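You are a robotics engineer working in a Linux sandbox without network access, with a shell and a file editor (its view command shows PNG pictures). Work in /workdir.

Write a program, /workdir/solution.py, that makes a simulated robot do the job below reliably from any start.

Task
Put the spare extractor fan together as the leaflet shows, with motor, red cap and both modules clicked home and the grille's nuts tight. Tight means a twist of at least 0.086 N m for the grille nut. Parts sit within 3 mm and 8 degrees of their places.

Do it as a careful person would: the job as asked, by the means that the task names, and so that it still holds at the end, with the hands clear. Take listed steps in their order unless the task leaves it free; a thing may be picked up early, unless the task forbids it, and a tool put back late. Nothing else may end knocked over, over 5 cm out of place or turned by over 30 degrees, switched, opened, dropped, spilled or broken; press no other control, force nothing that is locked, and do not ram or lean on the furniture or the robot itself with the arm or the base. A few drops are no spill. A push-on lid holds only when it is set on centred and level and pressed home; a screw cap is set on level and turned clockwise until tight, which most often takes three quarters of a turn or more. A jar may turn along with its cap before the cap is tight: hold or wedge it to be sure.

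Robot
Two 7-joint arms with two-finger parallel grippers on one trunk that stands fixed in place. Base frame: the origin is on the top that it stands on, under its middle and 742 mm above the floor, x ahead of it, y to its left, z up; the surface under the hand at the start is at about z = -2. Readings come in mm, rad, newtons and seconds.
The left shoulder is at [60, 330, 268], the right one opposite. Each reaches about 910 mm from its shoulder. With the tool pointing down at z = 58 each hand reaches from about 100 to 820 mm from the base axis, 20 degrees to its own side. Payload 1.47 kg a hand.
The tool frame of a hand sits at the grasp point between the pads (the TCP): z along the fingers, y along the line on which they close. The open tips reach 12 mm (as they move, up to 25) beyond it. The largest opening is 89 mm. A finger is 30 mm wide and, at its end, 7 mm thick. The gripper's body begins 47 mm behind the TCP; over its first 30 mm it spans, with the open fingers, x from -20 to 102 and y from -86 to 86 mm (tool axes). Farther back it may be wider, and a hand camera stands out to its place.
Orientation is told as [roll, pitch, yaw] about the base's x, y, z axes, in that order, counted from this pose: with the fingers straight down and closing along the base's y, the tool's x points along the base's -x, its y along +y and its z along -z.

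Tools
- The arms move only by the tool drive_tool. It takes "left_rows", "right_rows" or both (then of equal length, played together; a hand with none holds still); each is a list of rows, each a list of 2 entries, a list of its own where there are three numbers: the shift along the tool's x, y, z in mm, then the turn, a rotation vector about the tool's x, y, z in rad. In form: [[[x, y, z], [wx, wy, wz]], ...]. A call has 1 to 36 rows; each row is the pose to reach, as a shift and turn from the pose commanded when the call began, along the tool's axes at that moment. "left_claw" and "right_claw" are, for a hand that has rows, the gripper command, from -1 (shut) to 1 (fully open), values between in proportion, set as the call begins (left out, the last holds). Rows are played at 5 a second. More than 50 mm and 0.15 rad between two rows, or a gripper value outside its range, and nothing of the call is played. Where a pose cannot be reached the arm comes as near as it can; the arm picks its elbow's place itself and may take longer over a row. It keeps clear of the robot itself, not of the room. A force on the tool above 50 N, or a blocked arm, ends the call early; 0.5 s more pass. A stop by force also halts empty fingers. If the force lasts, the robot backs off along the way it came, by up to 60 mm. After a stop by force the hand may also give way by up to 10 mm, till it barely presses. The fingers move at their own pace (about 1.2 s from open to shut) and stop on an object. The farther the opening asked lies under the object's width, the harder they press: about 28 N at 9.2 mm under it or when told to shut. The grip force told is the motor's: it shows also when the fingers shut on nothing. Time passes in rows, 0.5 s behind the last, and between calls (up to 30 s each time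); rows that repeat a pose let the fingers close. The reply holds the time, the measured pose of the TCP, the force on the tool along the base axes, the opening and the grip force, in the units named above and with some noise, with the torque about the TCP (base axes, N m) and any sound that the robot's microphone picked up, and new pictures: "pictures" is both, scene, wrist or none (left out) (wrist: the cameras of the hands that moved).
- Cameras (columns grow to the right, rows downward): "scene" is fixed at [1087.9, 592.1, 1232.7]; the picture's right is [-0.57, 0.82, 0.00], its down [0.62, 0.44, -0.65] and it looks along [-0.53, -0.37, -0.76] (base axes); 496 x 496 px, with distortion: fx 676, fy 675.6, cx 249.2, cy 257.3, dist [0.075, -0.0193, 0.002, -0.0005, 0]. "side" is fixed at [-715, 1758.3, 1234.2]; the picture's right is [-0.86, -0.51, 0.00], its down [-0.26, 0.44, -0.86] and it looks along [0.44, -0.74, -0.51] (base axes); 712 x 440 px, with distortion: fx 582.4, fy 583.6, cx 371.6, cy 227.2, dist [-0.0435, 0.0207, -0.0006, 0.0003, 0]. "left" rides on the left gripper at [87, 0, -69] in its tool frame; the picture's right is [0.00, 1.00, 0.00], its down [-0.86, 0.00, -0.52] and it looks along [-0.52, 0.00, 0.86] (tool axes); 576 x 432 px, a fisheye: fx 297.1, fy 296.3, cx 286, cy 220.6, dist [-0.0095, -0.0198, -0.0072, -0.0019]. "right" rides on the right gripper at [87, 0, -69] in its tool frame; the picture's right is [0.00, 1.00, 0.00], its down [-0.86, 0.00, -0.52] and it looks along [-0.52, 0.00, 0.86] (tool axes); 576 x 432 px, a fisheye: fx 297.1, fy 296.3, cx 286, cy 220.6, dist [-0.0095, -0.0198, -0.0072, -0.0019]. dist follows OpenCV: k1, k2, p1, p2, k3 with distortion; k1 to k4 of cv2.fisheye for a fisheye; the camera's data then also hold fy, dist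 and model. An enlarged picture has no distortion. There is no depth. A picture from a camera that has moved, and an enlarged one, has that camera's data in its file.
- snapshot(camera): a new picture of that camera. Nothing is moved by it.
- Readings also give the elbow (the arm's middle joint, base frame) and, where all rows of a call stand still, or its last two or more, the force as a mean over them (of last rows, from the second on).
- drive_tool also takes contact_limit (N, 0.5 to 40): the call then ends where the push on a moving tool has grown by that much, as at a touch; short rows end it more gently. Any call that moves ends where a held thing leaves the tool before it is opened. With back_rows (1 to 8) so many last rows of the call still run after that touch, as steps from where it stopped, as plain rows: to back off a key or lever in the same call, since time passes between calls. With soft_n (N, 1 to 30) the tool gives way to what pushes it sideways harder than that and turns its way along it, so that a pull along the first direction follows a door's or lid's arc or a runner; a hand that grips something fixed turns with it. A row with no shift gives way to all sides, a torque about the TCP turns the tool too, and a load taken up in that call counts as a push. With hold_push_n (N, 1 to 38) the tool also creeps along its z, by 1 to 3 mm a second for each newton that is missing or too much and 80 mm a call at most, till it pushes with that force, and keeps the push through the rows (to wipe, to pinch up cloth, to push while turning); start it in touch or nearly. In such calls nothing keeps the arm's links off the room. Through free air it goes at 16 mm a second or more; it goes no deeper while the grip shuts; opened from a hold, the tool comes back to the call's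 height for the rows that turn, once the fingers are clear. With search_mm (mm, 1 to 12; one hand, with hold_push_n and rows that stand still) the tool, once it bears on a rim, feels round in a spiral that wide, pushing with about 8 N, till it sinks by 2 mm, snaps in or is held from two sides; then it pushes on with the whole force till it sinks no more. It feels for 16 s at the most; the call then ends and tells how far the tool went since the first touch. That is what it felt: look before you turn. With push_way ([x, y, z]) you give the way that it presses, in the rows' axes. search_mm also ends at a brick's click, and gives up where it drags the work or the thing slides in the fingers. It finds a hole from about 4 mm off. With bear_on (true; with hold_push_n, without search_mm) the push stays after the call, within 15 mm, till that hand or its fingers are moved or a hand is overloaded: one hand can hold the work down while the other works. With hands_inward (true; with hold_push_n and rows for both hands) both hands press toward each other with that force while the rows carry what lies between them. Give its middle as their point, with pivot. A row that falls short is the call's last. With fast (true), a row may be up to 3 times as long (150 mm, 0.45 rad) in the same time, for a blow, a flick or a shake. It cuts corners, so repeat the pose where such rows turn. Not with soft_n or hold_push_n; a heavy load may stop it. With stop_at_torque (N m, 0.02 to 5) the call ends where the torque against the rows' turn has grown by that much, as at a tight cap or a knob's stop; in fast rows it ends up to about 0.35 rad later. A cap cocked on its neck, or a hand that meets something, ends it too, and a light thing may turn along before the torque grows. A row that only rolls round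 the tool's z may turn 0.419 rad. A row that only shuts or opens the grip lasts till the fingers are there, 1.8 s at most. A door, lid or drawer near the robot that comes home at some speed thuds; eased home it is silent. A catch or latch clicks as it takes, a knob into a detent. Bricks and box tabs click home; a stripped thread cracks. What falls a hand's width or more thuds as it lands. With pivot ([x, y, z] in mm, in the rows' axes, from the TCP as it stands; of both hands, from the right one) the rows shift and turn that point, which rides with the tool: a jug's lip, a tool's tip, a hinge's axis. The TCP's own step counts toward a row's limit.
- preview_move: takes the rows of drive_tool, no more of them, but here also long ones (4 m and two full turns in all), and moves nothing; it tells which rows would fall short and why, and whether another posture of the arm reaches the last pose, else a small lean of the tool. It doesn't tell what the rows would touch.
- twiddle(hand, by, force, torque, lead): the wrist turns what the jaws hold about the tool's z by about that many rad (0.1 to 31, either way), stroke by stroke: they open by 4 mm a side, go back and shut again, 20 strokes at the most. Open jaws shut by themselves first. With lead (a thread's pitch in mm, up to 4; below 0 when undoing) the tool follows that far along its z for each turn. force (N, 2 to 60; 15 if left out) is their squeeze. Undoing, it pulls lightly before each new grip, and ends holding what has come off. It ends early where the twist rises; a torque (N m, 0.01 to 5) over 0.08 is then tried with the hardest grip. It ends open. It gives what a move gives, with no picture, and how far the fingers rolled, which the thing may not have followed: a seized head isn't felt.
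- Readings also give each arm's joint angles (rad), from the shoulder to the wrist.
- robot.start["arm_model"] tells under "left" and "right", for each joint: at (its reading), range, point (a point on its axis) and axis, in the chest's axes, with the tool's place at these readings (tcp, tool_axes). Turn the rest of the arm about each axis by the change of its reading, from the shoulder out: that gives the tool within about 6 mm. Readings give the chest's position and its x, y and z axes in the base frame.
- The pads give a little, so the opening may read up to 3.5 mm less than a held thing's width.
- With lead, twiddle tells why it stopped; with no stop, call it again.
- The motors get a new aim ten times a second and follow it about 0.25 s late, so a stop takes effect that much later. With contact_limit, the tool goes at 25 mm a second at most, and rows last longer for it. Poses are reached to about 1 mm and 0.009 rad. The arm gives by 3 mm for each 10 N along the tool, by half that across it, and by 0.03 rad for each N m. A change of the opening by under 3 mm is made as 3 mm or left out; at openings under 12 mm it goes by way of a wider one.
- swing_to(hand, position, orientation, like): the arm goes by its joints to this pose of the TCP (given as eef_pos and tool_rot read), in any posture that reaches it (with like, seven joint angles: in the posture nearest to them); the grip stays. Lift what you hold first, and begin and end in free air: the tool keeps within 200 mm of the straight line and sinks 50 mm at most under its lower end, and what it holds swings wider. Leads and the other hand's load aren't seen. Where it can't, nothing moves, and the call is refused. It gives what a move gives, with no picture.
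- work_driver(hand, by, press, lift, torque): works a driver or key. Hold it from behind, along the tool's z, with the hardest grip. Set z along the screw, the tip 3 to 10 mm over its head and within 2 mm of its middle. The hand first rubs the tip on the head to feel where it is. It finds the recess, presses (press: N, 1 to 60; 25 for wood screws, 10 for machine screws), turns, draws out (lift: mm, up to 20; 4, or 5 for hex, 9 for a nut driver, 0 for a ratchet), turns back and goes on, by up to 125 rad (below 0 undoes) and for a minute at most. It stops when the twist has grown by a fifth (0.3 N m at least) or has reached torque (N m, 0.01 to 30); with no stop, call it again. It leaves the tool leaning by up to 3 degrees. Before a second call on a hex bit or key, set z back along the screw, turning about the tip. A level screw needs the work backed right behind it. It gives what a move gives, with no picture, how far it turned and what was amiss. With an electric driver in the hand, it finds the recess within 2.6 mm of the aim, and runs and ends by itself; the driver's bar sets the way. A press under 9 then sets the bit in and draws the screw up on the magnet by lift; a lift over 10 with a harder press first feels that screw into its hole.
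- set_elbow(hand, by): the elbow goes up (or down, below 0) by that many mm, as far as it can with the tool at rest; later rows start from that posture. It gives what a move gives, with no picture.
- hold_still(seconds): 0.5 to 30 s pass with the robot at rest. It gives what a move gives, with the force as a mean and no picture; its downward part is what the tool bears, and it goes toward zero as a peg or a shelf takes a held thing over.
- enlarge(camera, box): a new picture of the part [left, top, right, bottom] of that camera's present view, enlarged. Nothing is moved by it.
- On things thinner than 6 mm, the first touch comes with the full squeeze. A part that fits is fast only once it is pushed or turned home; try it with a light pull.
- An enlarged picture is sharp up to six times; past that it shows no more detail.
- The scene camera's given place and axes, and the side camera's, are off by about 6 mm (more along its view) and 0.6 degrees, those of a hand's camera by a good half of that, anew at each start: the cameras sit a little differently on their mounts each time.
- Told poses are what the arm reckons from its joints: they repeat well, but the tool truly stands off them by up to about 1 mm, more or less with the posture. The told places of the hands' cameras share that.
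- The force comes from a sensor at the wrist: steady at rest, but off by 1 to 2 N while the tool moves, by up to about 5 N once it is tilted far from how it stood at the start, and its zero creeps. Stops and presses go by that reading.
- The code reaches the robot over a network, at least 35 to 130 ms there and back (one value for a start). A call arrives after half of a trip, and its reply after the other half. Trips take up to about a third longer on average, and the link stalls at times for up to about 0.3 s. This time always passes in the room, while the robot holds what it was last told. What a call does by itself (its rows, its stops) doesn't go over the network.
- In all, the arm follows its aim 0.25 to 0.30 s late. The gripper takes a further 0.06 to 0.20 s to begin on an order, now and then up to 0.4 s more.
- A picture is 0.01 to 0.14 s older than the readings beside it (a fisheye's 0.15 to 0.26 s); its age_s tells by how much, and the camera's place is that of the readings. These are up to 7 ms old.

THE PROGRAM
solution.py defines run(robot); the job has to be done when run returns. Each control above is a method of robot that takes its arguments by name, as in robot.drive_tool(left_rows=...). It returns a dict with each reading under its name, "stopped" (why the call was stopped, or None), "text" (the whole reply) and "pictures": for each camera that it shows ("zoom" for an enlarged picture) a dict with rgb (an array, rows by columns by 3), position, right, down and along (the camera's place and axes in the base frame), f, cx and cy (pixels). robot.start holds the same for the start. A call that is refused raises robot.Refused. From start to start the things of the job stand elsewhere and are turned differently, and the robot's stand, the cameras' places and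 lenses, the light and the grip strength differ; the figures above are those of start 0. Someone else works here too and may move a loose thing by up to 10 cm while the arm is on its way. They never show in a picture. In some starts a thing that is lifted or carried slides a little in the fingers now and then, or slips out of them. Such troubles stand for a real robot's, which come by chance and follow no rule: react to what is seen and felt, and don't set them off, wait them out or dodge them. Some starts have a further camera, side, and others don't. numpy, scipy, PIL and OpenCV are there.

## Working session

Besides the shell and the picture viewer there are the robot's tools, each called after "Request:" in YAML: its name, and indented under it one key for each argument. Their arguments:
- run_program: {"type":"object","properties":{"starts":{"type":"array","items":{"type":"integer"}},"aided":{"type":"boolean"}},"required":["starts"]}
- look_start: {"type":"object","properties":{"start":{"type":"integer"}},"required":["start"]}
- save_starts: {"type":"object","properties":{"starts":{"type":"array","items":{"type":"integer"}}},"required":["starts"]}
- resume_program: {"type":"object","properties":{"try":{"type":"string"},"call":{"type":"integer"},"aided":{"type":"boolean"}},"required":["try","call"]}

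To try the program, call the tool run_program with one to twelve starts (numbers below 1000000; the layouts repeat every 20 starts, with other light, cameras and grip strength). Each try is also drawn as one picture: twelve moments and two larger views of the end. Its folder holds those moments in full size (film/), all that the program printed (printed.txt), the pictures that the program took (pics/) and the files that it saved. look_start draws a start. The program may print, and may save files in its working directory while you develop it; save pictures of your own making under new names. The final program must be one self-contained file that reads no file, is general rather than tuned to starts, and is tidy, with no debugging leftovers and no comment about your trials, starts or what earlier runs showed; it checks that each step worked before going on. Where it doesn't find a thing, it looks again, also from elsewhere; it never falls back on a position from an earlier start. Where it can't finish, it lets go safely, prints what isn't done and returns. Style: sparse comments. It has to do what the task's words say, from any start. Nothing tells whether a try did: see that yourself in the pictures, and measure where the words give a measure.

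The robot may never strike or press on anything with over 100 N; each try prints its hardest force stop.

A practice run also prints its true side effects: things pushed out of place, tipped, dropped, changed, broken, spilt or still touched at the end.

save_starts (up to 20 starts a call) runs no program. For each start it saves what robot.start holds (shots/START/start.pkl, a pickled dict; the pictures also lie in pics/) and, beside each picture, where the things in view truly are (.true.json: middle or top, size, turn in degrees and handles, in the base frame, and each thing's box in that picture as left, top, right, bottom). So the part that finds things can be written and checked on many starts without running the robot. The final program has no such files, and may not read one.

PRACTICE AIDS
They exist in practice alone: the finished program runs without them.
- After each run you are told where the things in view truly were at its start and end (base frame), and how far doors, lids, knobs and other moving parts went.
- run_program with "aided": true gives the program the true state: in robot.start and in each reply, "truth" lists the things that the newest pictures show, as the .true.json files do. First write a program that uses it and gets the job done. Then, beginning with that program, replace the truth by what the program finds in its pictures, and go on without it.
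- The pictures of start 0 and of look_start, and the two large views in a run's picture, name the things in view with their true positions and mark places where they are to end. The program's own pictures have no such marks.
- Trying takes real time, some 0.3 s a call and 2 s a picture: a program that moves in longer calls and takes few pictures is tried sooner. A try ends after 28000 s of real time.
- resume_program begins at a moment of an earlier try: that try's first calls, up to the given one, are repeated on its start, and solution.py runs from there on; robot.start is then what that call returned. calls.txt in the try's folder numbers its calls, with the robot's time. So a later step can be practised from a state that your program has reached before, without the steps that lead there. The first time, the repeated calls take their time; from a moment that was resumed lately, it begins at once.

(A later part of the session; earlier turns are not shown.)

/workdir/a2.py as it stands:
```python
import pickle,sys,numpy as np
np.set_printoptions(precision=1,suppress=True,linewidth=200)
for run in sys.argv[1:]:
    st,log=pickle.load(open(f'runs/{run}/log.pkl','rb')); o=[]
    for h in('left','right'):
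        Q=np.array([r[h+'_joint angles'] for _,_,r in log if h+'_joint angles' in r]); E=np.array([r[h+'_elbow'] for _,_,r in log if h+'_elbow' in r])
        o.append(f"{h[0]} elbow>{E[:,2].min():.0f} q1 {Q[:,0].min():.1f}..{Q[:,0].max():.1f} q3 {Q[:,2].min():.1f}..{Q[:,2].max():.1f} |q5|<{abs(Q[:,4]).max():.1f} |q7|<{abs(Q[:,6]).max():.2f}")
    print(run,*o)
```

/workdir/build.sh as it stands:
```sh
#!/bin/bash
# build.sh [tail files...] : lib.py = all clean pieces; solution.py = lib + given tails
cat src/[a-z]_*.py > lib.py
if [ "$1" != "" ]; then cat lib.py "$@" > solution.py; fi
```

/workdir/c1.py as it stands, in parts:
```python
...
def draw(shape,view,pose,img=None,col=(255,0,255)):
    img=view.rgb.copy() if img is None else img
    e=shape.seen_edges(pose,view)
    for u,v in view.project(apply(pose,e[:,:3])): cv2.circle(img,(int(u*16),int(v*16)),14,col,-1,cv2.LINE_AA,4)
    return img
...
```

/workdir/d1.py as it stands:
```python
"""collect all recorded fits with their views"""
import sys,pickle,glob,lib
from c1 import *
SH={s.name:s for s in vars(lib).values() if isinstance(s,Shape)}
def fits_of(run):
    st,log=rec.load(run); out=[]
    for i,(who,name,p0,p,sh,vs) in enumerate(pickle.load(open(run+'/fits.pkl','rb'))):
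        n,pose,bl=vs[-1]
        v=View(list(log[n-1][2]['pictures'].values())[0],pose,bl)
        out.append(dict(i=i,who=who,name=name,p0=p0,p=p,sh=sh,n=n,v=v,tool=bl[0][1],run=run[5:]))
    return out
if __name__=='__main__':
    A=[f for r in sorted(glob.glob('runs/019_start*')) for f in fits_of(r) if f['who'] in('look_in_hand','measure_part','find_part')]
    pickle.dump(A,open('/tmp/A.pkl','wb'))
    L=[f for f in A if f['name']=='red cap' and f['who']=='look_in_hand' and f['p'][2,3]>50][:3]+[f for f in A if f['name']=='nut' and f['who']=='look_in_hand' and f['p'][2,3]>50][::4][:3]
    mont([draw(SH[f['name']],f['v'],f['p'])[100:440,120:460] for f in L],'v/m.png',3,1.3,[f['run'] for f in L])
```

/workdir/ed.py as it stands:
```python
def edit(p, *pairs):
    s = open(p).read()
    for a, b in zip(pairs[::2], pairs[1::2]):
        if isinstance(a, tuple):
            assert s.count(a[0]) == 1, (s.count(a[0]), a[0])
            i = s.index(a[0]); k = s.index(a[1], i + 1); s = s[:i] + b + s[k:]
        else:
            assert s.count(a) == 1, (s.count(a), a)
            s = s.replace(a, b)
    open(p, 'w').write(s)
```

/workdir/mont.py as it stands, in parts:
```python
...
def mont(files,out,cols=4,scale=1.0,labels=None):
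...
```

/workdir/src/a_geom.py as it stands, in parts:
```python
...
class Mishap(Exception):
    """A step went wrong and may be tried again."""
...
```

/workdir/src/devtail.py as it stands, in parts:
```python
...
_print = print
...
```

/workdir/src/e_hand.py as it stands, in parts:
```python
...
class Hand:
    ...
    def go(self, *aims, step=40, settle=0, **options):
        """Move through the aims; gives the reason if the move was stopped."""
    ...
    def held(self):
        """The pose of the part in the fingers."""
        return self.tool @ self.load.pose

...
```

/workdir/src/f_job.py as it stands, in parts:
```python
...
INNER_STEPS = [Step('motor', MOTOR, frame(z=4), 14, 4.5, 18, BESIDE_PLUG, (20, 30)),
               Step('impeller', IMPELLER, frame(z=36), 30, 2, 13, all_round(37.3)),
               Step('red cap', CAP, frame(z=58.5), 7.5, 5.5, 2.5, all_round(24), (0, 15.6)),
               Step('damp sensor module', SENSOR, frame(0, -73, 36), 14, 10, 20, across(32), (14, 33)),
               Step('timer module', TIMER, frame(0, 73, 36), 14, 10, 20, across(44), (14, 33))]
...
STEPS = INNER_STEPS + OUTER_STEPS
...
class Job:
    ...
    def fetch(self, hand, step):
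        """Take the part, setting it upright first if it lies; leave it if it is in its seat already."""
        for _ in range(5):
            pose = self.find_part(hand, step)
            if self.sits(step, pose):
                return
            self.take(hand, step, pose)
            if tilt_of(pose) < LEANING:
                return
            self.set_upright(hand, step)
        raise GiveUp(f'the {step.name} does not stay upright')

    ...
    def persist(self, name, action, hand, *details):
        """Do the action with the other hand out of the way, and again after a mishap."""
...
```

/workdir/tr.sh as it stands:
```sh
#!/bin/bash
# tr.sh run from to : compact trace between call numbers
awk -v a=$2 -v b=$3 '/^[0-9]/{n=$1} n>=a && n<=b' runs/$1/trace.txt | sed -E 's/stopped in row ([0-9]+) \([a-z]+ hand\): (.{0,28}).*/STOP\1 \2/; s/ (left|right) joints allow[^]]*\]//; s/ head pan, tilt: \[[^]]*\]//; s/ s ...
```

Request:
run_program:
  starts: [1,3,6,8]
  aided: true

```text
start 1: the program ran to its end; ended at 1031 s after 514 calls; force stops 0; side effects: none; picture: runs/025_start1/film.png
truly, at the start (base frame, mm): spare fan housing middle [336.0, -15.0, 43.0], turned -96.0 degrees; fan impeller middle [440.0, 342.0, 13.0], turned -93.0 degrees; fan grille middle [344.0, -273.0, 24.0], turned -92.0 degrees; fan motor middle [311.0, 233.0, 33.0], turned -93.0 degrees; impeller cap middle [317.0, 303.0, 10.0], turned -93.0 degrees; timer module middle [321.0, 373.0, 20.0], turned -93.0 degrees; damp sensor module middle [433.0, 226.0, 20.0], turned -93.0 degrees; grille nut middle [223.0, -219.0, 10.0], turned -92.0 degrees; grille nut middle [219.0, -319.0, 10.0], turned -92.0 degrees; fan parts tray middle [377.0, 294.0,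 4.0], turned -93.0 degrees; fan leaflet middle [614.0, -10.0, 131.0], turned -92.0 degrees; fan cover tray middle [299.0, -272.0, 4.0], turned -92.0 degrees
truly, at the end (base frame, mm): spare fan housing middle [334.0, -13.0, 43.0], turned -97.0 degrees; fan impeller middle [335.0, -12.0, 46.0], turned -97.0 degrees; fan grille middle [334.0, -13.0, 70.0], turned -97.0 degrees; fan motor middle [332.0, -13.0, 34.0], turned -97.0 degrees; impeller cap middle [334.0, -13.0, 65.0], turned 121.0 degrees; timer module middle [322.0, 374.0, 20.0], turned -93.0 degrees; damp sensor module middle [326.0, -85.0, 52.0], turned -97.0 degrees; grille nut middle [289.0, 67.0, 90.0], turned -158.0 degrees; grille nut middle [218.0, -320.0, 10.0], turned -92.0 degrees; fan parts tray middle [378.0, 296.0, 4.0], turned -93.0 degrees; fan cover tray middle [297.0, -273.0, 4.0], turned -92.0 degrees
truly, parts that move: teal welcome box left outer wall turns from 90 (shut) to 0 (open) degrees: -0 at the start, -0 to -0 on the way, -0 at the end; teal welcome box left wall top turns from 90 (shut) to 0 (open) degrees: -0 at the start, -0 to -0 on the way, -0 at the end; teal welcome box left inner wall turns from 90 (shut) to 0 (open) degrees: -0 at the start, -0 to -0 on the way, -0 at the end
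Trying the red cap again: TEST laid.
Trying the red cap again: the fingers missed the red cap.
Trying the red cap again: the red cap is not where it was.
Trying the damp sensor module again: TEST laid.
Trying the first nut again: TEST laid.
wall 1426 cpu 143

start 3: the program ran to its end; ended at 804 s after 443 calls; force stops 0; side effects: none; picture: runs/025_start3/film.png
truly, at the start (base frame, mm): spare fan housing middle [338.0, 48.0, 36.0], turned -88.0 degrees; fan impeller middle [387.0, 365.0, 6.0], turned -87.0 degrees; fan grille middle [335.0, -226.0, 17.0], turned -70.0 degrees; fan motor middle [270.0, 244.0, 26.0], turned -87.0 degrees; impeller cap middle [269.0, 314.0, 2.0], turned -87.0 degrees; timer module middle [266.0, 384.0, 12.0], turned -87.0 degrees; damp sensor module middle [392.0, 249.0, 12.0], turned -87.0 degrees; grille nut middle [202.0, -221.0, 3.0], turned -70.0 degrees; grille nut middle [236.0, -315.0, 3.0], turned -70.0 degrees; fan leaflet middle [596.0, 80.0, 123.0], turned -87.0 degrees; fan parts tray middle [329.0, 312.0, -3.0], turned -87.0 degrees; fan cover tray middle [292.0, -242.0, -3.0], turned -70.0 degrees
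truly, at the end (base frame, mm): spare fan housing middle [341.0, 46.0, 36.0], turned -88.0 degrees; fan impeller middle [341.0, 47.0, 38.0], turned -88.0 degrees; fan grille middle [342.0, 47.0, 63.0], turned -88.0 degrees; fan motor middle [339.0, 46.0, 26.0], turned -88.0 degrees; impeller cap middle [341.0, 46.0, 57.0], turned -76.0 degrees; timer module middle [266.0, 384.0, 12.0], turned -87.0 degrees; damp sensor module middle [344.0, -27.0, 45.0], turned 92.0 degrees; grille nut middle [284.0, 118.0, 83.0], turned 22.0 degrees; grille nut middle [236.0, -315.0, 3.0], turned -70.0 degrees; fan parts tray middle [329.0, 312.0, -3.0], turned -87.0 degrees; fan cover tray middle [293.0, -242.0, -3.0], turned -70.0 degrees
truly, parts that move: teal welcome box left inner wall turns from 90 (shut) to 0 (open) degrees: -0 at the start, -0 to -0 on the way, -0 at the end
Trying the impeller again: the impeller is not where it was.
Trying the red cap again: TEST laid.
Trying the damp sensor module again: TEST laid.
Trying the first nut again: TEST laid.
wall 1162 cpu 87

start 6: the program ran to its end; ended at 732 s after 385 calls; force stops 0; side effects: none; picture: runs/025_start6/film.png
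truly, at the start (base frame, mm): spare fan housing middle [315.0, 93.0, 39.0], turned -95.0 degrees; fan impeller middle [424.0, 385.0, 9.0], turned -100.0 degrees; fan grille middle [337.0, -210.0, 20.0], turned -102.0 degrees; fan motor middle [283.0, 293.0, 29.0], turned -100.0 degrees; impeller cap middle [298.0, 361.0, 5.0], turned -100.0 degrees; timer module middle [310.0, 430.0, 15.0], turned -100.0 degrees; damp sensor module middle [403.0, 271.0, 15.0], turned -100.0 degrees; grille nut middle [227.0, -135.0, 6.0], turned -102.0 degrees; grille nut middle [206.0, -233.0, 6.0], turned -102.0 degrees; fan cover tray middle [293.0, -200.0, 0.0], turned -102.0 degrees; fan leaflet middle [596.0, 61.0, 126.0], turned -96.0 degrees; fan parts tray middle [356.0, 346.0, 0.0], turned -100.0 degrees
truly, at the end (base frame, mm): spare fan housing middle [313.0, 95.0, 39.0], turned -95.0 degrees; fan impeller middle [313.0, 95.0, 41.0], turned -95.0 degrees; fan grille middle [313.0, 95.0, 66.0], turned -95.0 degrees; fan motor middle [310.0, 95.0, 29.0], turned -94.0 degrees; impeller cap middle [313.0, 95.0, 60.0], turned -86.0 degrees; timer module middle [309.0, 432.0, 15.0], turned -101.0 degrees; damp sensor module middle [306.0, 22.0, 47.0], turned 85.0 degrees; grille nut middle [226.0, -136.0, 6.0], turned -102.0 degrees; grille nut middle [264.0, 173.0, 85.0], turned -41.0 degrees; fan parts tray middle [356.0, 346.0, 0.0], turned -100.0 degrees; fan leaflet middle [596.0, 61.0, 126.0], turned -96.0 degrees; fan cover tray middle [292.0, -201.0, 0.0], turned -102.0 degrees
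truly, parts that move: teal welcome box left outer wall turns from 90 (shut) to 0 (open) degrees: -0 at the start, -0 to -0 on the way, -0 at the end; teal welcome box left wall top turns from 90 (shut) to 0 (open) degrees: -0 at the start, -0 to -0 on the way, -0 at the end; teal welcome box left inner wall turns from 90 (shut) to 0 (open) degrees: -0 at the start, -0 to -0 on the way, -0 at the end
Trying the red cap again: TEST laid.
Trying the damp sensor module again: TEST laid.
Trying the first nut again: TEST laid.
wall 1075 cpu 74

start 8: the program ran to its end; ended at 865 s after 430 calls; force stops 0; side effects: none; picture: runs/025_start8/film.png
truly, at the start (base frame, mm): spare fan housing middle [330.0, 64.0, 44.0], turned -95.0 degrees; fan impeller middle [394.0, 367.0, 14.0], turned -94.0 degrees; fan grille middle [339.0, -212.0, 25.0], turned -103.0 degrees; fan motor middle [263.0, 260.0, 34.0], turned -94.0 degrees; impeller cap middle [271.0, 330.0, 11.0], turned -94.0 degrees; timer module middle [276.0, 400.0, 21.0], turned -94.0 degrees; damp sensor module middle [385.0, 252.0, 21.0], turned -94.0 degrees; grille nut middle [230.0, -136.0, 11.0], turned -103.0 degrees; grille nut middle [207.0, -233.0, 11.0], turned -103.0 degrees; fan parts tray middle [330.0, 321.0, 5.0], turned -94.0 degrees; fan cover tray middle [295.0, -202.0, 5.0], turned -103.0 degrees; fan leaflet middle [597.0, 85.0, 132.0], turned -89.0 degrees
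truly, at the end (base frame, mm): spare fan housing middle [330.0, 68.0, 44.0], turned -95.0 degrees; fan impeller middle [331.0, 68.0, 46.0], turned -95.0 degrees; fan grille middle [330.0, 68.0, 71.0], turned -95.0 degrees; fan motor middle [328.0, 68.0, 34.0], turned -95.0 degrees; impeller cap middle [330.0, 68.0, 66.0], turned -97.0 degrees; timer module middle [275.0, 401.0, 21.0], turned -95.0 degrees; damp sensor module middle [324.0, -5.0, 53.0], turned 85.0 degrees; grille nut middle [230.0, -136.0, 11.0], turned -103.0 degrees; grille nut middle [282.0, 146.0, 91.0], turned 50.0 degrees; fan parts tray middle [330.0, 321.0, 5.0], turned -94.0 degrees; fan leaflet middle [597.0, 85.0, 132.0], turned -89.0 degrees; fan cover tray middle [295.0, -202.0, 5.0], turned -103.0 degrees
Trying the red cap again: TEST laid.
Trying the damp sensor module again: TEST laid.
Trying the first nut again: TEST laid.
Trying the first nut again: the nut is not where it was.
Trying the first nut again: the right hand was stopped: out of reach.
wall 1209 cpu 94
```

```bash
cd /workdir && cat > s.sh <<'EOF'
#!/bin/bash
python3 sm.py "$@" | grep -v "find_housing: f\|wall\|^$" | sed 's/STOP@\([0-9]*\)(force on the tool changed by a)/touch@\1/g; s/\(l\.[0-9]* \)\{3,\}/l... /g; s/ | p4:.*SNAP/ SNAP/; s/\(m1\.00 \|m\.[89][0-9] \)\+/m /g; s/p4:\/[0-9]N //' | cut -c1-250
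EOF
chmod +x s.sh; ./s.sh 025_start1 025_start3 025_start6 025_start8 | grep -v "impeller:\|motor:\|TEST"; python3 a2.py 025_start1 025_start3 025_start6 025_start8; grep -h swing runs/025*/trace.txt | sed 's/position.*> />/' | cut -c1-160
```

```text
##### 025_start1
[97] red: p.89 | G[0,-16,60] m l.93 touch@113 
[117] red: h.79 i.98(f34 t180) | G[0,-29,90] m STOP@135(held thing left the tool; the ) 
!! Trying the red cap again: the fingers missed the red cap. recover: 
[137] red: h.88 i.52(f40 t176) i.83(f41 t180) | G[0,-19,120] m 
[161] set_upright: touch@165 p2:/2N h.87 i.95(f47 t84) | G[0,-19,-104] m 
[188] set_upright: touch@192 p2:/2N h.80 i1.00(f53 t1) | G[0,0,-90] m m.00 m.00 
!! Trying the red cap again: the red cap is not where it was. recover: 
[214] red: h.78 i.33(f59 t116) i.99(f60 t1) | G[-1,1,-120] m l.97 | l.94 h1.00 h=2.0 p15:1.8/15N SNAP(21N z96.5) 
[262] damp: p.99 | G[0,-16,-3] m l... touch@278 
[282] damp: h.86 i.96(f79 t179) | G[0,-29,65] m 
[301] set_upright: touch@305 p2:/2N h.91 i.94(f85 t179) | G[0,-19,60] m 
[327] set_upright: touch@331 p2:/2N h.89 i.96(f91 t179) | G[0,-19,57] m 
[354] set_upright: touch@358 p2:/2N h.88 i.99(f97 t0) | G[0,0,61] m l.95 | l.91 h.99 h=9.2 p15:4.4/13N SNAP(18N z93.4) 
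[402] grille: p.94 | G[0,0,-145] m l.95 | h.99 l.94 l.96 h=-0.3 
[430] first: p.86 | G[0,-16,-60] m l.96 touch@446 
[450] first: h1.00 i.77(f121 t85) | G[0,-19,127] m 
[469] set_upright: touch@473 p2:/1N h1.00 i.95(f127 t1) | G[0,6,-30] m l.97 | l.97 h.96 h=5.8 p4:5.3/3N 
##### 025_start3
!! Trying the impeller again: the impeller is not where it was. recover: 
[107] red: p1.00 | G[0,-16,90] m l.99 touch@123 
[127] red: h.89 i.53(f37 t50) i.42(f38 t41) h.93 i.96(f40 t83) | G[0,-9,-76] m 
[198] set_upright: touch@202 p2:/2N h.91 i1.00(f46 t1) | G[-1,0,-120] m l.96 | l.92 h1.00 h=5.4 p15:1.3/15N SNAP(20N z88.8) 
[246] damp: p1.00 | G[0,-16,3] m l.93 touch@263 
[267] damp: h.87 i.92(f61 t89) | G[0,-19,-84] m 
[286] set_upright: touch@290 p2:/2N h.89 i.97(f67 t1) | G[0,0,8] m l.97 | l.94 h.98 h=13.7 p8:8.6/6N p15:4.8/14N SNAP(16N z86.2) 
[334] grille: p.86 | G[0,0,-124] m l.89 | h1.00 l.91 l.99 h=-0.6 
[362] first: p.85 | G[0,-21,-60] m l.96 touch@378 
[382] first: h.99 i.90(f91 t90) | G[0,-19,98] m 
[401] set_upright: touch@405 p2:/2N h1.00 i.97(f97 t0) | G[0,-7,-120] m l.98 | l.96 h.99 h=5.5 
##### 025_start6
[95] red: p.88 | G[0,-16,90] m l1.00 touch@111 
[115] red: h.91 i.94(f33 t83) | G[0,0,-120] m 
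[133] set_upright: touch@137 p2:/2N h.91 i1.00(f39 t0) | G[0,0,-91] m l.94 | l.97 h.92 h=1.5 p15:1.3/15N SNAP(20N z91.9) 
[183] damp: p1.00 | G[0,-16,80] m l... touch@199 
[203] damp: h.96 i.94(f56 t89) | G[0,-19,-80] m 
[222] set_upright: touch@227 p2:/2N h.83 i.93(f62 t0) | G[0,0,-92] m l1.00 | l.97 h1.00 h=9.8 p15:5.4/12N SNAP(28N z88.2) 
[277] grille: p.83 | G[0,0,25] m l.90 | h.91 l.94 l.50 h=-0.6 
[305] first: p.82 | G[0,-16,-90] m l.97 touch@321 
[325] first: h.98 i.89(f86 t86) | G[0,-19,121] m 
[344] set_upright: touch@348 p2:/2N h1.00 i.96(f92 t0) | G[0,-16,-90] m l.95 | l.82 l.95 h.98 h=6.1 
##### 025_start8
[96] red: p.97 | G[0,-16,90] m l.99 touch@112 
[116] red: h.77 i.96(f33 t84) | G[0,0,-100] m 
[134] set_upright: touch@138 p2:/4N h.85 i1.00(f39 t0) | G[0,0,-121] m l1.00 | l.96 h1.00 h=1.4 p15:1.2/14N SNAP(27N z97.4) 
[186] damp: p.98 | G[0,-16,86] m l.98 touch@203 
[207] damp: h.79 i.96(f54 t89) | G[0,-19,-83] m 
[226] set_upright: touch@231 p2:/2N h.84 i.96(f60 t0) | G[0,0,-96] m l1.00 | l.98 h1.00 h=9.7 p15:5.3/13N SNAP(20N z93.7) 
[278] grille: p.92 | G[0,0,23] m l.96 | h.99 l.94 l.90 h=-0.2 
[308] first: p.81 | G[0,-16,-90] m l.97 touch@324 
[328] first: h1.00 i.88(f84 t85) | G[0,-19,139] m m.00 m.00 
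!! Trying the first nut again: the nut is not where it was. recover: 
[346] first: h1.00 i.41(f90 t111) i.82(f91 t86) | G[0,-19,-178] m 
[376] set_upright: touch@380 p2:/2N h1.00 
!! Trying the first nut again: the right hand was stopped: out of reach. recover: 
[394] first: h1.00 i.95(f98 t0) | G[0,-11,-90] m l1.00 | l.96 h.99 h=7.0 p4:6.5/6N 
025_start1 l elbow>380 q1 -1.1..2.9 q3 -2.0..2.0 |q5|<1.0 |q7|<3.06 r elbow>269 q1 -0.6..2.8 q3 -1.6..0.8 |q5|<1.4 |q7|<3.06
025_start3 l elbow>377 q1 -1.3..1.8 q3 -2.0..2.2 |q5|<1.3 |q7|<2.93 r elbow>251 q1 0.0..3.1 q3 -2.0..0.6 |q5|<1.3 |q7|<2.92
025_start6 l elbow>427 q1 -1.2..1.6 q3 -2.2..2.1 |q5|<1.3 |q7|<2.92 r elbow>252 q1 -0.1..2.6 q3 -1.9..0.3 |q5|<1.2 |q7|<2.94
025_start8 l elbow>419 q1 -1.0..1.7 q3 -2.1..2.1 |q5|<1.3 |q7|<2.88 r elbow>249 q1 -0.5..2.6 q3 -1.9..0.6 |q5|<0.9 |q7|<2.95
71 L swing_to >320.2 440.4 300.0 | 0.002 -0.002 0.799 F 0.3 -0.3 0.3 Tz 0.01 w 19.6 g 0.1 t 127.5
262 L swing_to >319.9 439.9 300.3 | 0.002 0.0 0.798 F 0.2 0.4 -0.2 Tz 0.03 w 0.0 g 22.1 t 503.4
514 R swing_to >320.0 -439.4 299.8 | -0.002 0.0 -0.796 F 0.2 0.1 -0.1 Tz 0.0 w 38.0 g 0.0 t 1030.6
443 R swing_to >320.3 -439.6 299.6 | -0.002 0.005 -0.798 F 0.0 0.7 -0.3 Tz -0.01 w 38.2 g 0.1 t 804.0
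183 L swing_to >319.8 440.0 299.4 | 0.003 0.0 0.799 F 0.0 0.4 0.3 Tz 0.0 w 0.0 g 23.4 t 331.4
277 L swing_to >319.6 440.2 300.0 | -0.005 0.0 0.803 F 0.0 0.9 0.5 Tz 0.0 w 14.0 g 0.1 t 527.5
278 L swing_to >319.7 439.8 299.6 | -0.002 0.001 0.794 F 0.5 0.1 0.2 Tz -0.01 w 14.0 g 0.0 t 538.1
307 R swing_to >320.1 -439.7 299.8 | 0.0 0.0 -0.799 F 0.0 1.5 -0.4 Tz 0.0 w 51.4 g 0.1 t 586.5
```

```bash
cd /workdir && rm -rf src_bak4 && cp -r src src_bak4 && cat > /tmp/e.py <<'EOF'
from ed import edit
edit('src/f_job.py', "        for _ in range(5):\n            pose = self.find_part", "        for _ in range(8):\n            pose = self.find_part")
EOF
python3 /tmp/e.py; cat > src/x8.py <<'EOF'


def _run(robot):
    job = Job(robot)
    rng = np.random.default_rng(int(abs(robot.start['left_eef_pos'][0]) * 10))
    dropped, carry, move = set(), job.carry, job.move

    def cut(hand, *aims, **options):
        path = hand.path(aims, 16, 0.12)
        f = rng.uniform(0.05, 1)
        k = max(2, int(f * len(path)))
        move(hand, *path[:k - 1], step=17)
        hand.go(*path[k - 1:k + 2], step=17, opening=hand.opening + 8, settle=5)
        job.notes.lost_at, hand.load = hand.held(), None
        raise Mishap(f'TEST drop at {f:.1f} h {job.notes.lost_at[2, 3] - hand.table:.0f}')

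    def drop_first(hand, step, goal):
        if step not in dropped:
            dropped.add(step)
            job.move = cut
        try:
            return carry(hand, step, goal)
        finally:
            job.move = move

    job.carry = drop_first
    job.screw_tight = lambda h, s: None
    for hand in (job.right, job.left):
        job.persist('calibration', job.calibrate, hand)
    for step in STEPS:
        hand = job.left if step in INNER_STEPS else job.right
        try:
            job.persist(step.name, job.fit, hand, step)
        except GiveUp as e:
            print('GIVEUP', e)
            return
_p2 = print
def print(*a, **k):
    if 'TEST' in str(a[0]): _print('!!', *a, file=_T, flush=True)
    else: _p2(*a, **k)
EOF
./build.sh src/devtail.py src/x8.py
```

```text
(no output)
```

Request:
run_program:
  starts: [0,4,7,9]
  aided: true

```text
start 0: the program ran to its end; ended at 1281 s after 529 calls; force stops 0; side effects: none; picture: runs/026_start0/film.png
truly, at the start (base frame, mm): spare fan housing middle [346.0, 60.0, 43.0], turned -87.0 degrees; fan impeller middle [419.0, 393.0, 13.0], turned -83.0 degrees; fan grille middle [332.0, -208.0, 24.0], turned -81.0 degrees; fan motor middle [313.0, 262.0, 33.0], turned -83.0 degrees; impeller cap middle [306.0, 332.0, 9.0], turned -83.0 degrees; timer module middle [297.0, 401.0, 19.0], turned -83.0 degrees; damp sensor module middle [434.0, 278.0, 19.0], turned -83.0 degrees; grille nut middle [203.0, -177.0, 10.0], turned -81.0 degrees; grille nut middle [218.0, -276.0, 10.0], turned -81.0 degrees; fan leaflet middle [617.0, 66.0, 130.0], turned -95.0 degrees; fan parts tray middle [366.0, 335.0, 4.0], turned -83.0 degrees; fan cover tray middle [287.0, -215.0,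 4.0], turned -81.0 degrees
truly, at the end (base frame, mm): spare fan housing middle [332.0, 102.0, 43.0], turned -81.0 degrees; fan impeller middle [333.0, 102.0, 45.0], turned -159.0 degrees; fan grille middle [332.0, -208.0, 24.0], turned -81.0 degrees; fan motor middle [329.0, 102.0, 33.0], turned -81.0 degrees; impeller cap middle [332.0, 102.0, 64.0], turned -71.0 degrees; timer module middle [301.0, 419.0, 19.0], turned -83.0 degrees; damp sensor module middle [331.0, 135.0, 57.0], turned -98.0 degrees; grille nut middle [203.0, -177.0, 10.0], turned -81.0 degrees; grille nut middle [218.0, -276.0, 10.0], turned -81.0 degrees; fan parts tray middle [369.0, 352.0, 4.0], turned -83.0 degrees; fan leaflet middle [617.0, 66.0, 130.0], turned -95.0 degrees; fan cover tray middle [287.0, -215.0, 4.0], turned -81.0 degrees
truly, parts that move: teal welcome box left inner wall turns from 90 (shut) to 0 (open) degrees: -0 at the start, -0 to -0 on the way, -0 at the end
Trying the motor again: the fingers met something on their way to the motor.
Trying the motor again: the fingers met something on their way to the motor.
Trying the damp sensor module again: the fingers missed the damp sensor module.
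Trying the damp sensor module again: the fingers missed the damp sensor module.
Trying the damp sensor module again: the fingers missed the damp sensor module.
Trying the damp sensor module again: the fingers missed the damp sensor module.
Trying the damp sensor module again: the fingers missed the damp sensor module.
Trying the damp sensor module again: the fingers missed the damp sensor module.
GIVEUP the damp sensor module went wrong too often
wall 1547 cpu 392

start 4: the program ran to its end; ended at 738 s after 327 calls; force stops 0; side effects: none; picture: runs/026_start4/film.png
truly, at the start (base frame, mm): spare fan housing middle [374.0, -77.0, 38.0], turned 83.0 degrees; fan impeller middle [420.0, 232.0, 8.0], turned -95.0 degrees; fan grille middle [357.0, -370.0, 19.0], turned -100.0 degrees; fan motor middle [288.0, 127.0, 28.0], turned -95.0 degrees; impeller cap middle [296.0, 197.0, 4.0], turned -95.0 degrees; timer module middle [303.0, 267.0, 14.0], turned -95.0 degrees; damp sensor module middle [410.0, 116.0, 14.0], turned -95.0 degrees; grille nut middle [245.0, -298.0, 5.0], turned -100.0 degrees; grille nut middle [227.0, -397.0, 5.0], turned -100.0 degrees; fan parts tray middle [356.0, 187.0, -1.0], turned -95.0 degrees; fan cover tray middle [312.0, -362.0, -1.0], turned -100.0 degrees; fan leaflet middle [611.0, -86.0, 125.0], turned -91.0 degrees
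truly, at the end (base frame, mm): spare fan housing middle [371.0, -75.0, 38.0], turned 86.0 degrees; fan impeller middle [420.0, 233.0, 8.0], turned -95.0 degrees; fan grille middle [357.0, -370.0, 19.0], turned -100.0 degrees; fan motor middle [354.0, 49.0, 11.0], turned 96.0 degrees; impeller cap middle [297.0, 198.0, 4.0], turned -95.0 degrees; timer module middle [303.0, 268.0, 14.0], turned -95.0 degrees; damp sensor module middle [410.0, 118.0, 14.0], turned -95.0 degrees; grille nut middle [245.0, -298.0, 5.0], turned -100.0 degrees; grille nut middle [227.0, -397.0, 5.0], turned -100.0 degrees; fan leaflet middle [611.0, -86.0, 125.0], turned -91.0 degrees; fan parts tray middle [356.0, 189.0, -1.0], turned -95.0 degrees; fan cover tray middle [312.0, -362.0, -1.0], turned -100.0 degrees; guest washing tub middle [564.0, -82.0, -162.0], turned -106.0 degrees
Trying the motor again: the fingers met something on their way to the motor.
GIVEUP the motor was not found
wall 739 cpu 124

start 7: the program ran to its end; ended at 1536 s after 679 calls; force stops 0; side effects: none; picture: runs/026_start7/film.png
truly, at the start (base frame, mm): spare fan housing middle [338.0, -58.0, 35.0], turned -95.0 degrees; fan impeller middle [417.0, 255.0, 5.0], turned -88.0 degrees; fan grille middle [377.0, -333.0, 16.0], turned -95.0 degrees; fan motor middle [300.0, 134.0, 25.0], turned -88.0 degrees; impeller cap middle [299.0, 204.0, 2.0], turned -88.0 degrees; timer module middle [296.0, 274.0, 11.0], turned -88.0 degrees; damp sensor module middle [422.0, 139.0, 11.0], turned -88.0 degrees; grille nut middle [259.0, -273.0, 2.0], turned -95.0 degrees; grille nut middle [251.0, -373.0, 2.0], turned -95.0 degrees; fan cover tray middle [333.0, -330.0, -4.0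], turned -95.0 degrees; fan leaflet middle [615.0, -59.0, 123.0], turned -93.0 degrees; fan parts tray middle [359.0, 202.0, -4.0], turned -88.0 degrees
truly, at the end (base frame, mm): spare fan housing middle [341.0, -58.0, 35.0], turned -95.0 degrees; fan impeller middle [342.0, -58.0, 37.0], turned 173.0 degrees; fan grille middle [377.0, -333.0, 16.0], turned -95.0 degrees; fan motor middle [339.0, -58.0, 25.0], turned -95.0 degrees; impeller cap middle [341.0, -58.0, 57.0], turned 7.0 degrees; timer module middle [298.0, 273.0, 11.0], turned -88.0 degrees; damp sensor module middle [440.0, 92.0, 13.0], turned 92.0 degrees; grille nut middle [259.0, -273.0, 2.0], turned -95.0 degrees; grille nut middle [251.0, -373.0, 2.0], turned -95.0 degrees; fan parts tray middle [361.0, 201.0, -4.0], turned -88.0 degrees; fan leaflet middle [619.0, -64.0, 123.0], turned -94.0 degrees; fan cover tray middle [333.0, -330.0, -4.0], turned -95.0 degrees; bath salts box middle [665.0, 175.0, -196.0], turned -93.0 degrees
Trying the impeller again: the impeller is not where it was.
Trying the damp sensor module again: the damp sensor module slipped out of the fingers.
Trying the damp sensor module again: the fingers met something on their way to the damp sensor module.
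GIVEUP the damp sensor module does not stay upright
wall 1780 cpu 368

start 9: the program ran to its end; ended at 923 s after 508 calls; force stops 0; side effects: none; picture: runs/026_start9/film.png
truly, at the start (base frame, mm): spare fan housing middle [330.0, 36.0, 37.0], turned -89.0 degrees; fan impeller middle [419.0, 339.0, 7.0], turned -100.0 degrees; fan grille middle [342.0, -234.0, 18.0], turned -70.0 degrees; fan motor middle [278.0, 248.0, 27.0], turned -100.0 degrees; impeller cap middle [293.0, 316.0, 4.0], turned -100.0 degrees; timer module middle [306.0, 385.0, 13.0], turned -100.0 degrees; damp sensor module middle [398.0, 226.0, 13.0], turned -100.0 degrees; grille nut middle [210.0, -230.0, 4.0], turned -70.0 degrees; grille nut middle [244.0, -324.0, 4.0], turned -70.0 degrees; fan leaflet middle [607.0, 16.0, 124.0], turned -92.0 degrees; fan parts tray middle [351.0, 300.0, -2.0], turned -100.0 degrees; fan cover tray middle [300.0, -250.0, -2.0], turned -70.0 degrees
truly, at the end (base frame, mm): spare fan housing middle [327.0, 36.0, 37.0], turned -89.0 degrees; fan impeller middle [328.0, 36.0, 39.0], turned -141.0 degrees; fan grille middle [327.0, 36.0, 64.0], turned -89.0 degrees; fan motor middle [325.0, 36.0, 27.0], turned -89.0 degrees; impeller cap middle [327.0, 36.0, 58.0], turned -100.0 degrees; timer module middle [326.0, 109.0, 45.0], turned -89.0 degrees; damp sensor module middle [328.0, -37.0, 46.0], turned -89.0 degrees; grille nut middle [271.0, 109.0, 84.0], turned 3.0 degrees; grille nut middle [383.0, -37.0, 84.0], turned -121.0 degrees; fan leaflet middle [607.0, 16.0, 124.0], turned -92.0 degrees; fan cover tray middle [300.0, -250.0, -2.0], turned -70.0 degrees; fan parts tray middle [351.0, 300.0,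 -2.0], turned -100.0 degrees; guest washing tub middle [545.0, -34.0, -163.0], turned -110.0 degrees
wall 1112 cpu 129
```

```bash
cd /workdir && ls runs | tail -4; ./s.sh 026_start0 026_start4 026_start7 026_start9 | grep -v ": p[.1].*l[.1][0-9.]* $" | sed 's/!! Trying the .* again: TEST/  /; s/ recover: $//'
```

```text
026_start0
026_start4
026_start7
026_start9
##### 026_start0
[30] motor: p.99 | G[0,0,8] m l.99 | 
   drop at 0.4 h 62.
[50] motor: h.89 i.93(f16 t31) | G[-28,13,-150] m touch@67 
!! Trying the motor again: the fingers met something on their way to the motor.
[69] motor: h.57 h.90 i.92(f23 t31) | G[29,10,-10] m touch@89 
!! Trying the motor again: the fingers met something on their way to the motor.
[93] motor: h.51 h.96 i.30(f30 t102) i.37(f31 t133) i.43(f32 t111) i.33(f33 t108) i.33(f34 t92) i.36(f35 t115) h.97 i.96(f37 t38) | G[0,0,84] m 
[158] set_upright: touch@162 p2:/1N h.98 i.96(f43 t0) | G[0,0,35] m l.97 | l.96 h.99 h=1.3 p15:0.0/12N SNAP(3N z44.1) 
[197] impeller: p.87 | G[0,0,37] m l.93 | 
   drop at 0.9 h 80.
[215] impeller: h.86 i.83(f58 t0) | G[0,0,97] m l.87 | l... h.91 h=0.4 
[249] red: p.91 | G[0,0,60] m l.95 | 
   drop at 0.1 h 50.
[267] red: h.97 i1.00(f75 t0) | G[0,0,-120] m l.96 | l.93 h1.00 h=1.3 p15:1.1/15N SNAP(18N z95.6) 
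[307] damp: p1.00 | G[0,0,7] m l.99 | 
   drop at 0.7 h 88.
[325] damp: h.95 i.56(f90 t126) i.89(f91 t142) | G[0,-29,85] m touch@351 
!! Trying the damp sensor module again: the fingers missed the damp sensor module.
[354] damp: h.97 i.52(f97 t136) i.86(f98 t147) | G[0,-29,80] m touch@380 
!! Trying the damp sensor module again: the fingers missed the damp sensor module.
[383] damp: h.99 i.49(f104 t119) i.43(f105 t105) i.87(f106 t147) | G[0,-29,77] m 
!! Trying the damp sensor module again: the fingers missed the damp sensor module.
[418] damp: h.95 i.41(f112 t49) i.46(f113 t88) i.86(f114 t151) | G[0,-19,80] m 
!! Trying the damp sensor module again: the fingers missed the damp sensor module.
[453] damp: h.99 i.49(f120 t60) i.44(f121 t136) i.86(f122 t151) | G[0,-29,79] m 
!! Trying the damp sensor module again: the fingers missed the damp sensor module.
[488] damp: h.99 i.51(f128 t122) i.42(f129 t141) i.42(f130 t160) i.87(f131 t152) | G[0,-19,78] m 
!! Trying the damp sensor module again: the fingers missed the damp sensor module.
!! GIVEUP the damp sensor module went wrong too often 
##### 026_start4
[31] motor: p.22 p.91 | G[0,0,152] m l.93 | 
   drop at 0.6 h 108.
[51] motor: h.61 h.61 i.25(f18 t136) i.34(f19 t147) i.42(f20 t82) i.84(f21 t90) | G[0,-19,-171] m touch@97 
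!! Trying the motor again: the fingers met something on their way to the motor.
[99] motor: h.61 h.60 i.28(f28 t123) i.22(f29 t107) i.26(f30 t138) i.27(f31 t49) i.11(f32 t150) i.61(f33 t90) h.65 h.65 i.33(f36 t94) i.22(f37 t155) i.38(f38 t135) i.32(f39 t143) i.33(f40 t89) h.65 h.65 i.30(f43 t101) i.31(f44 t147) i.30(f45 t59) i.3
!! GIVEUP the motor was not found 
##### 026_start7
[30] motor: p.93 | G[0,0,3] m l.96 | 
   drop at 0.1 h 50.
[50] motor: h.66 h.67 i.93(f17 t0) | G[0,0,25] m l.96 | l.91 h.88 h=1.5 p15:1.4/13N SNAP(24N z48.6) STOP@95(held thing left the tool; the ) 
[96] impeller: p.89 | G[0,0,33] m m.05 m.06 
!! Trying the impeller again: the impeller is not where it was.
[108] impeller: p.88 | G[0,0,1] m l.90 | 
   drop at 0.2 h 50.
[126] impeller: h.65 h.65 i.25(f38 t11) i.88(f39 t0) | G[0,0,87] m l.92 | l.90 h.95 h=0.4 
[163] red: p.89 | G[0,0,0] m l1.00 | 
   drop at 0.3 h 50.
[181] red: h.64 h.65 i.80(f55 t86) | G[0,-19,122] m 
[199] set_upright: touch@203 p2:/2N h.71 h.71 i.99(f62 t1) | G[0,1,-120] m l1.00 | l.93 h1.00 h=6.0 p8:1.2/8N p15:0.2/15N SNAP(8N z76.0) 
[240] damp: p.44 i.92(f71 t90) | G[0,-29,-83] m.72 m.72 m 
[259] set_upright: 
   drop at 0.4 h 71.
[264] damp: h.54 h.53 i.91(f78 t90) | G[0,-19,-82] m.72 m.72 m.72 m.72 
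[286] set_upright: p2:/2N h.67 h.69 i.77(f85 t90) | G[0,-9,70] m 
[313] set_upright: p2:/2N h.69 h.67 i.89(f92 t89) | G[0,-19,-107] m 
[339] set_upright: p2:/2N h.62 h.61 i.88(f99 t15) | G[-11,10,44] m l... | STOP@374(held thing left the tool; the ) 
!! Trying the damp sensor module again: the damp sensor module slipped out of the fingers.
[378] damp: h.62 h.67 i.89(f109 t60) | G[0,0,-12] m touch@399 
!! Trying the damp sensor module again: the fingers met something on their way to the damp sensor module.
[401] damp: h.53 h.52 i.92(f116 t60) | G[0,-9,66] m 
[422] set_upright: touch@426 p2:/2N h.60 h.61 i.87(f123 t89) | G[0,-19,-25] m touch@447 
[448] set_upright: touch@452 p2:/-1N h.63 h.63 i.81(f130 t90) | G[0,-19,-65] m 
[477] set_upright: p2:/1N h.56 h.55 i.88(f137 t89) | G[0,-19,-103] m 
[504] set_upright: p2:/2N h.72 i.88(f143 t89) | G[0,-29,-101] m.76 m 
[531] set_upright: p2:/0N h.68 h.68 i.90(f150 t89) | G[0,-29,-103] m 
[558] set_upright: p2:/0N h.66 h.65 i.83(f157 t91) | G[0,-9,78] m m.72 m.72 
[585] set_upright: p2:/1N h.48 h.48 i.48(f164 t154) h.83 i.62(f166 t91) h.74 i.46(f168 t146) h.70 h.70 i.90(f171 t165) | G[0,-9,46] m 
[671] set_upright: touch@675 p2:/2N 
!! GIVEUP the damp sensor module does not stay upright 
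##### 026_start9
[30] motor: p.98 | G[0,0,13] m l.96 | 
   drop at 0.7 h 62.
[50] motor: h.84 i.98(f16 t0) | G[0,0,20] m l.99 | l.96 h.99 h=1.7 p15:1.5/13N SNAP(19N z51.5) 
[90] impeller: p.86 | G[0,0,20] m l.91 | 
   drop at 0.9 h 79.
[108] impeller: h.82 i.81(f31 t16) | G[4,16,115] m l.87 | l... h.96 h=0.2 
[142] red: p.92 | G[0,0,60] m l.96 | 
   drop at 0.1 h 50.
[160] red: h.85 i.99(f48 t0) | G[0,0,-120] m l.99 | l.91 h1.00 h=1.5 p15:1.3/14N SNAP(23N z90.3) 
[201] damp: p.99 | G[0,0,80] m l.97 | 
   drop at 0.2 h 50.
[220] damp: h.83 i.35(f63 t87) i.43(f64 t132) h.82 i.96(f66 t0) | G[0,0,-10] m l.97 | l... h.99 h=12.7 p8:12.7/8N p8s:4.1/7N STOP@270(ank and bears again, or is hel) p15:2.3/14N SNAP(16N z86.4) 
[284] timer: p1.00 | G[0,0,79] m l.97 | 
   drop at 0.6 h 25.
[302] timer: h.94 i.91(f90 t1) | G[0,1,-104] m l.98 | l1.00 h.99 h=9.3 p15:4.9/13N SNAP(13N z86.8) 
[344] grille: p1.00 | G[0,0,-123] m l.96 | h1.00 
   drop at 0.5 h 108.
[365] grille: h.97 i.94(f106 t5) | G[0,-5,-128] m l.99 | h.97 l.95 l.99 h=-0.5 
[402] first: p.95 | G[0,-12,-90] m l1.00 | 
   drop at 0.9 h 107.
[422] first: h1.00 i.90(f122 t0) | G[0,0,-90] m l.94 | l.96 h.98 h=6.3 p4:6.0/6N 
[458] second: p.39 p.90 | G[0,-21,-90] m l.99 | 
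   drop at 0.4 h 49.
[477] second: h1.00 i.99(f138 t0) | G[0,0,-30] m l.97 | l.93 h.98 h=5.8 p4:5.6/5N 
```

```bash
cd /workdir && ./tr.sh 026_start0 62 69 150 | grep -v "fit\|preview"; ./tr.sh 026_start0 350 353 150; ./tr.sh 026_start0 414 416 150; ./tr.sh 026_start4 95 98 150; grep -n "measure_part damp" runs/026_start0/trace.txt | sed -n '7,8p;15,16p' | cut -c1-100; python3 - <<'EOF'
from d1 import *
A=fits_of('runs/026_start0'); B=fits_of('runs/026_start4')
L=[A[16],A[20],A[91],A[95],A[110],B[21],B[25],B[33]]
mont([cv2.resize(draw(SH[f['name']],f['v'],f['p']),(320,320),interpolation=cv2.INTER_AREA) for f in L],'v/m.png',4,1,[f['who'] for f in L])
EOF
```

```text
62 L r11 claw=1.0 > 364.6 133.9 162.9 | -0.487 0.227 -2.613 F -0.12 0.44 0.05 w 89.0
64 L r5 > 342.7 165.4 88.6 | -0.478 0.218 -2.572 F -0.13 0.51 -0.31 Tz 0.03 w 89.0
66 L r4 claw=0.26 > 341.8 168.3 84.4 | -0.478 0.218 -2.555 F -0.01 0.29 0.38 w 56.0
67 L r9 cl=6 > 335.8 174.4 66.8 | -0.469 0.218 -2.553 F -0.6 0.9 3.2 Tz 0.03 w 57.6 STOP7 the force on the tool change
!! Trying the motor again: the fingers met something on their way to the motor.
== recover left
68 L r1 claw=0.56 > 335.4 175.3 67.4 | -0.475 0.218 -2.555 F -0.52 1.43 3.09 Tz 0.03 w 70.7
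69 L r6 > 335.7 174.6 189.4 | -0.476 0.219 -2.555 F -0.32 0.64 0.38 w 69.4
350 L r4 claw=0.08 > 333.0 123.4 108.7 | -0.002 -0.511 1.468 F -0.35 0.94 -0.62 w 47.7
351 L r8 cl=6 > 333.3 121.8 70.9 | -0.002 -0.51 1.47 F 0.8 -0.3 0.2 w 47.4 STOP8 the force on the tool change
352 L r1 claw=-0.55 > 333.3 123.1 71.2 | -0.002 -0.51 1.468 F -0.48 -0.08 0.94 w 44.2 g 27.9
!! Trying the damp sensor module again: the fingers missed the damp sensor module.
== recover left
353 L r1 claw=0.26 > 333.5 123.0 71.4 | -0.002 -0.51 1.468 F 0.58 0.48 0.32 w 55.7
414 L r4 claw=0.08 > 331.0 127.6 108.9 | -0.009 -0.51 1.351 F -0.49 0.88 -0.73 w 47.7
415 L r9 cl=6 > 332.1 126.5 70.0 | -0.007 -0.508 1.351 F -0.7 -0.3 3.2 w 47.7
416 L r1 claw=-0.55 > 331.7 126.4 69.9 | -0.007 -0.508 1.342 F -0.48 -0.33 2.15 Tz -0.03 w 43.5 g 28.1
!! Trying the damp sensor module again: the fingers missed the damp sensor module.
== recover left
96 L r4 claw=0.26 > 342.9 47.9 68.1 | 0.005 -0.332 -2.995 F 0.22 -0.76 5.57 Tz -0.04 w 56.4
97 L r9 cl=6 > 342.7 48.0 67.8 | 0.005 -0.333 -2.997 F 0.7 0.9 2.3 w 55.9 STOP3 the force on the tool change
!! Trying the motor again: the fingers met something on their way to the motor.
== recover left
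98 L r1 claw=0.53 > 341.5 48.3 67.7 | 0.004 -0.333 -2.995 F 0.21 0.3 0.75 w 67.9
425:    fit 94 measure_part damp sensor module 341.9 132.8 69.8 165.6 34.9 -5.3 0.95
426:    fit 95 measure_part damp sensor module 341.9 132.4 70.0 165.8 34.8 -5.3 0.95
496:    fit 109 measure_part damp sensor module 340.8 135.3 70.3 168.5 30.1 -12.7 0.89
497:    fit 110 measure_part damp sensor module 340.7 135.0 70.4 168.7 30.1 -12.7 0.95
```

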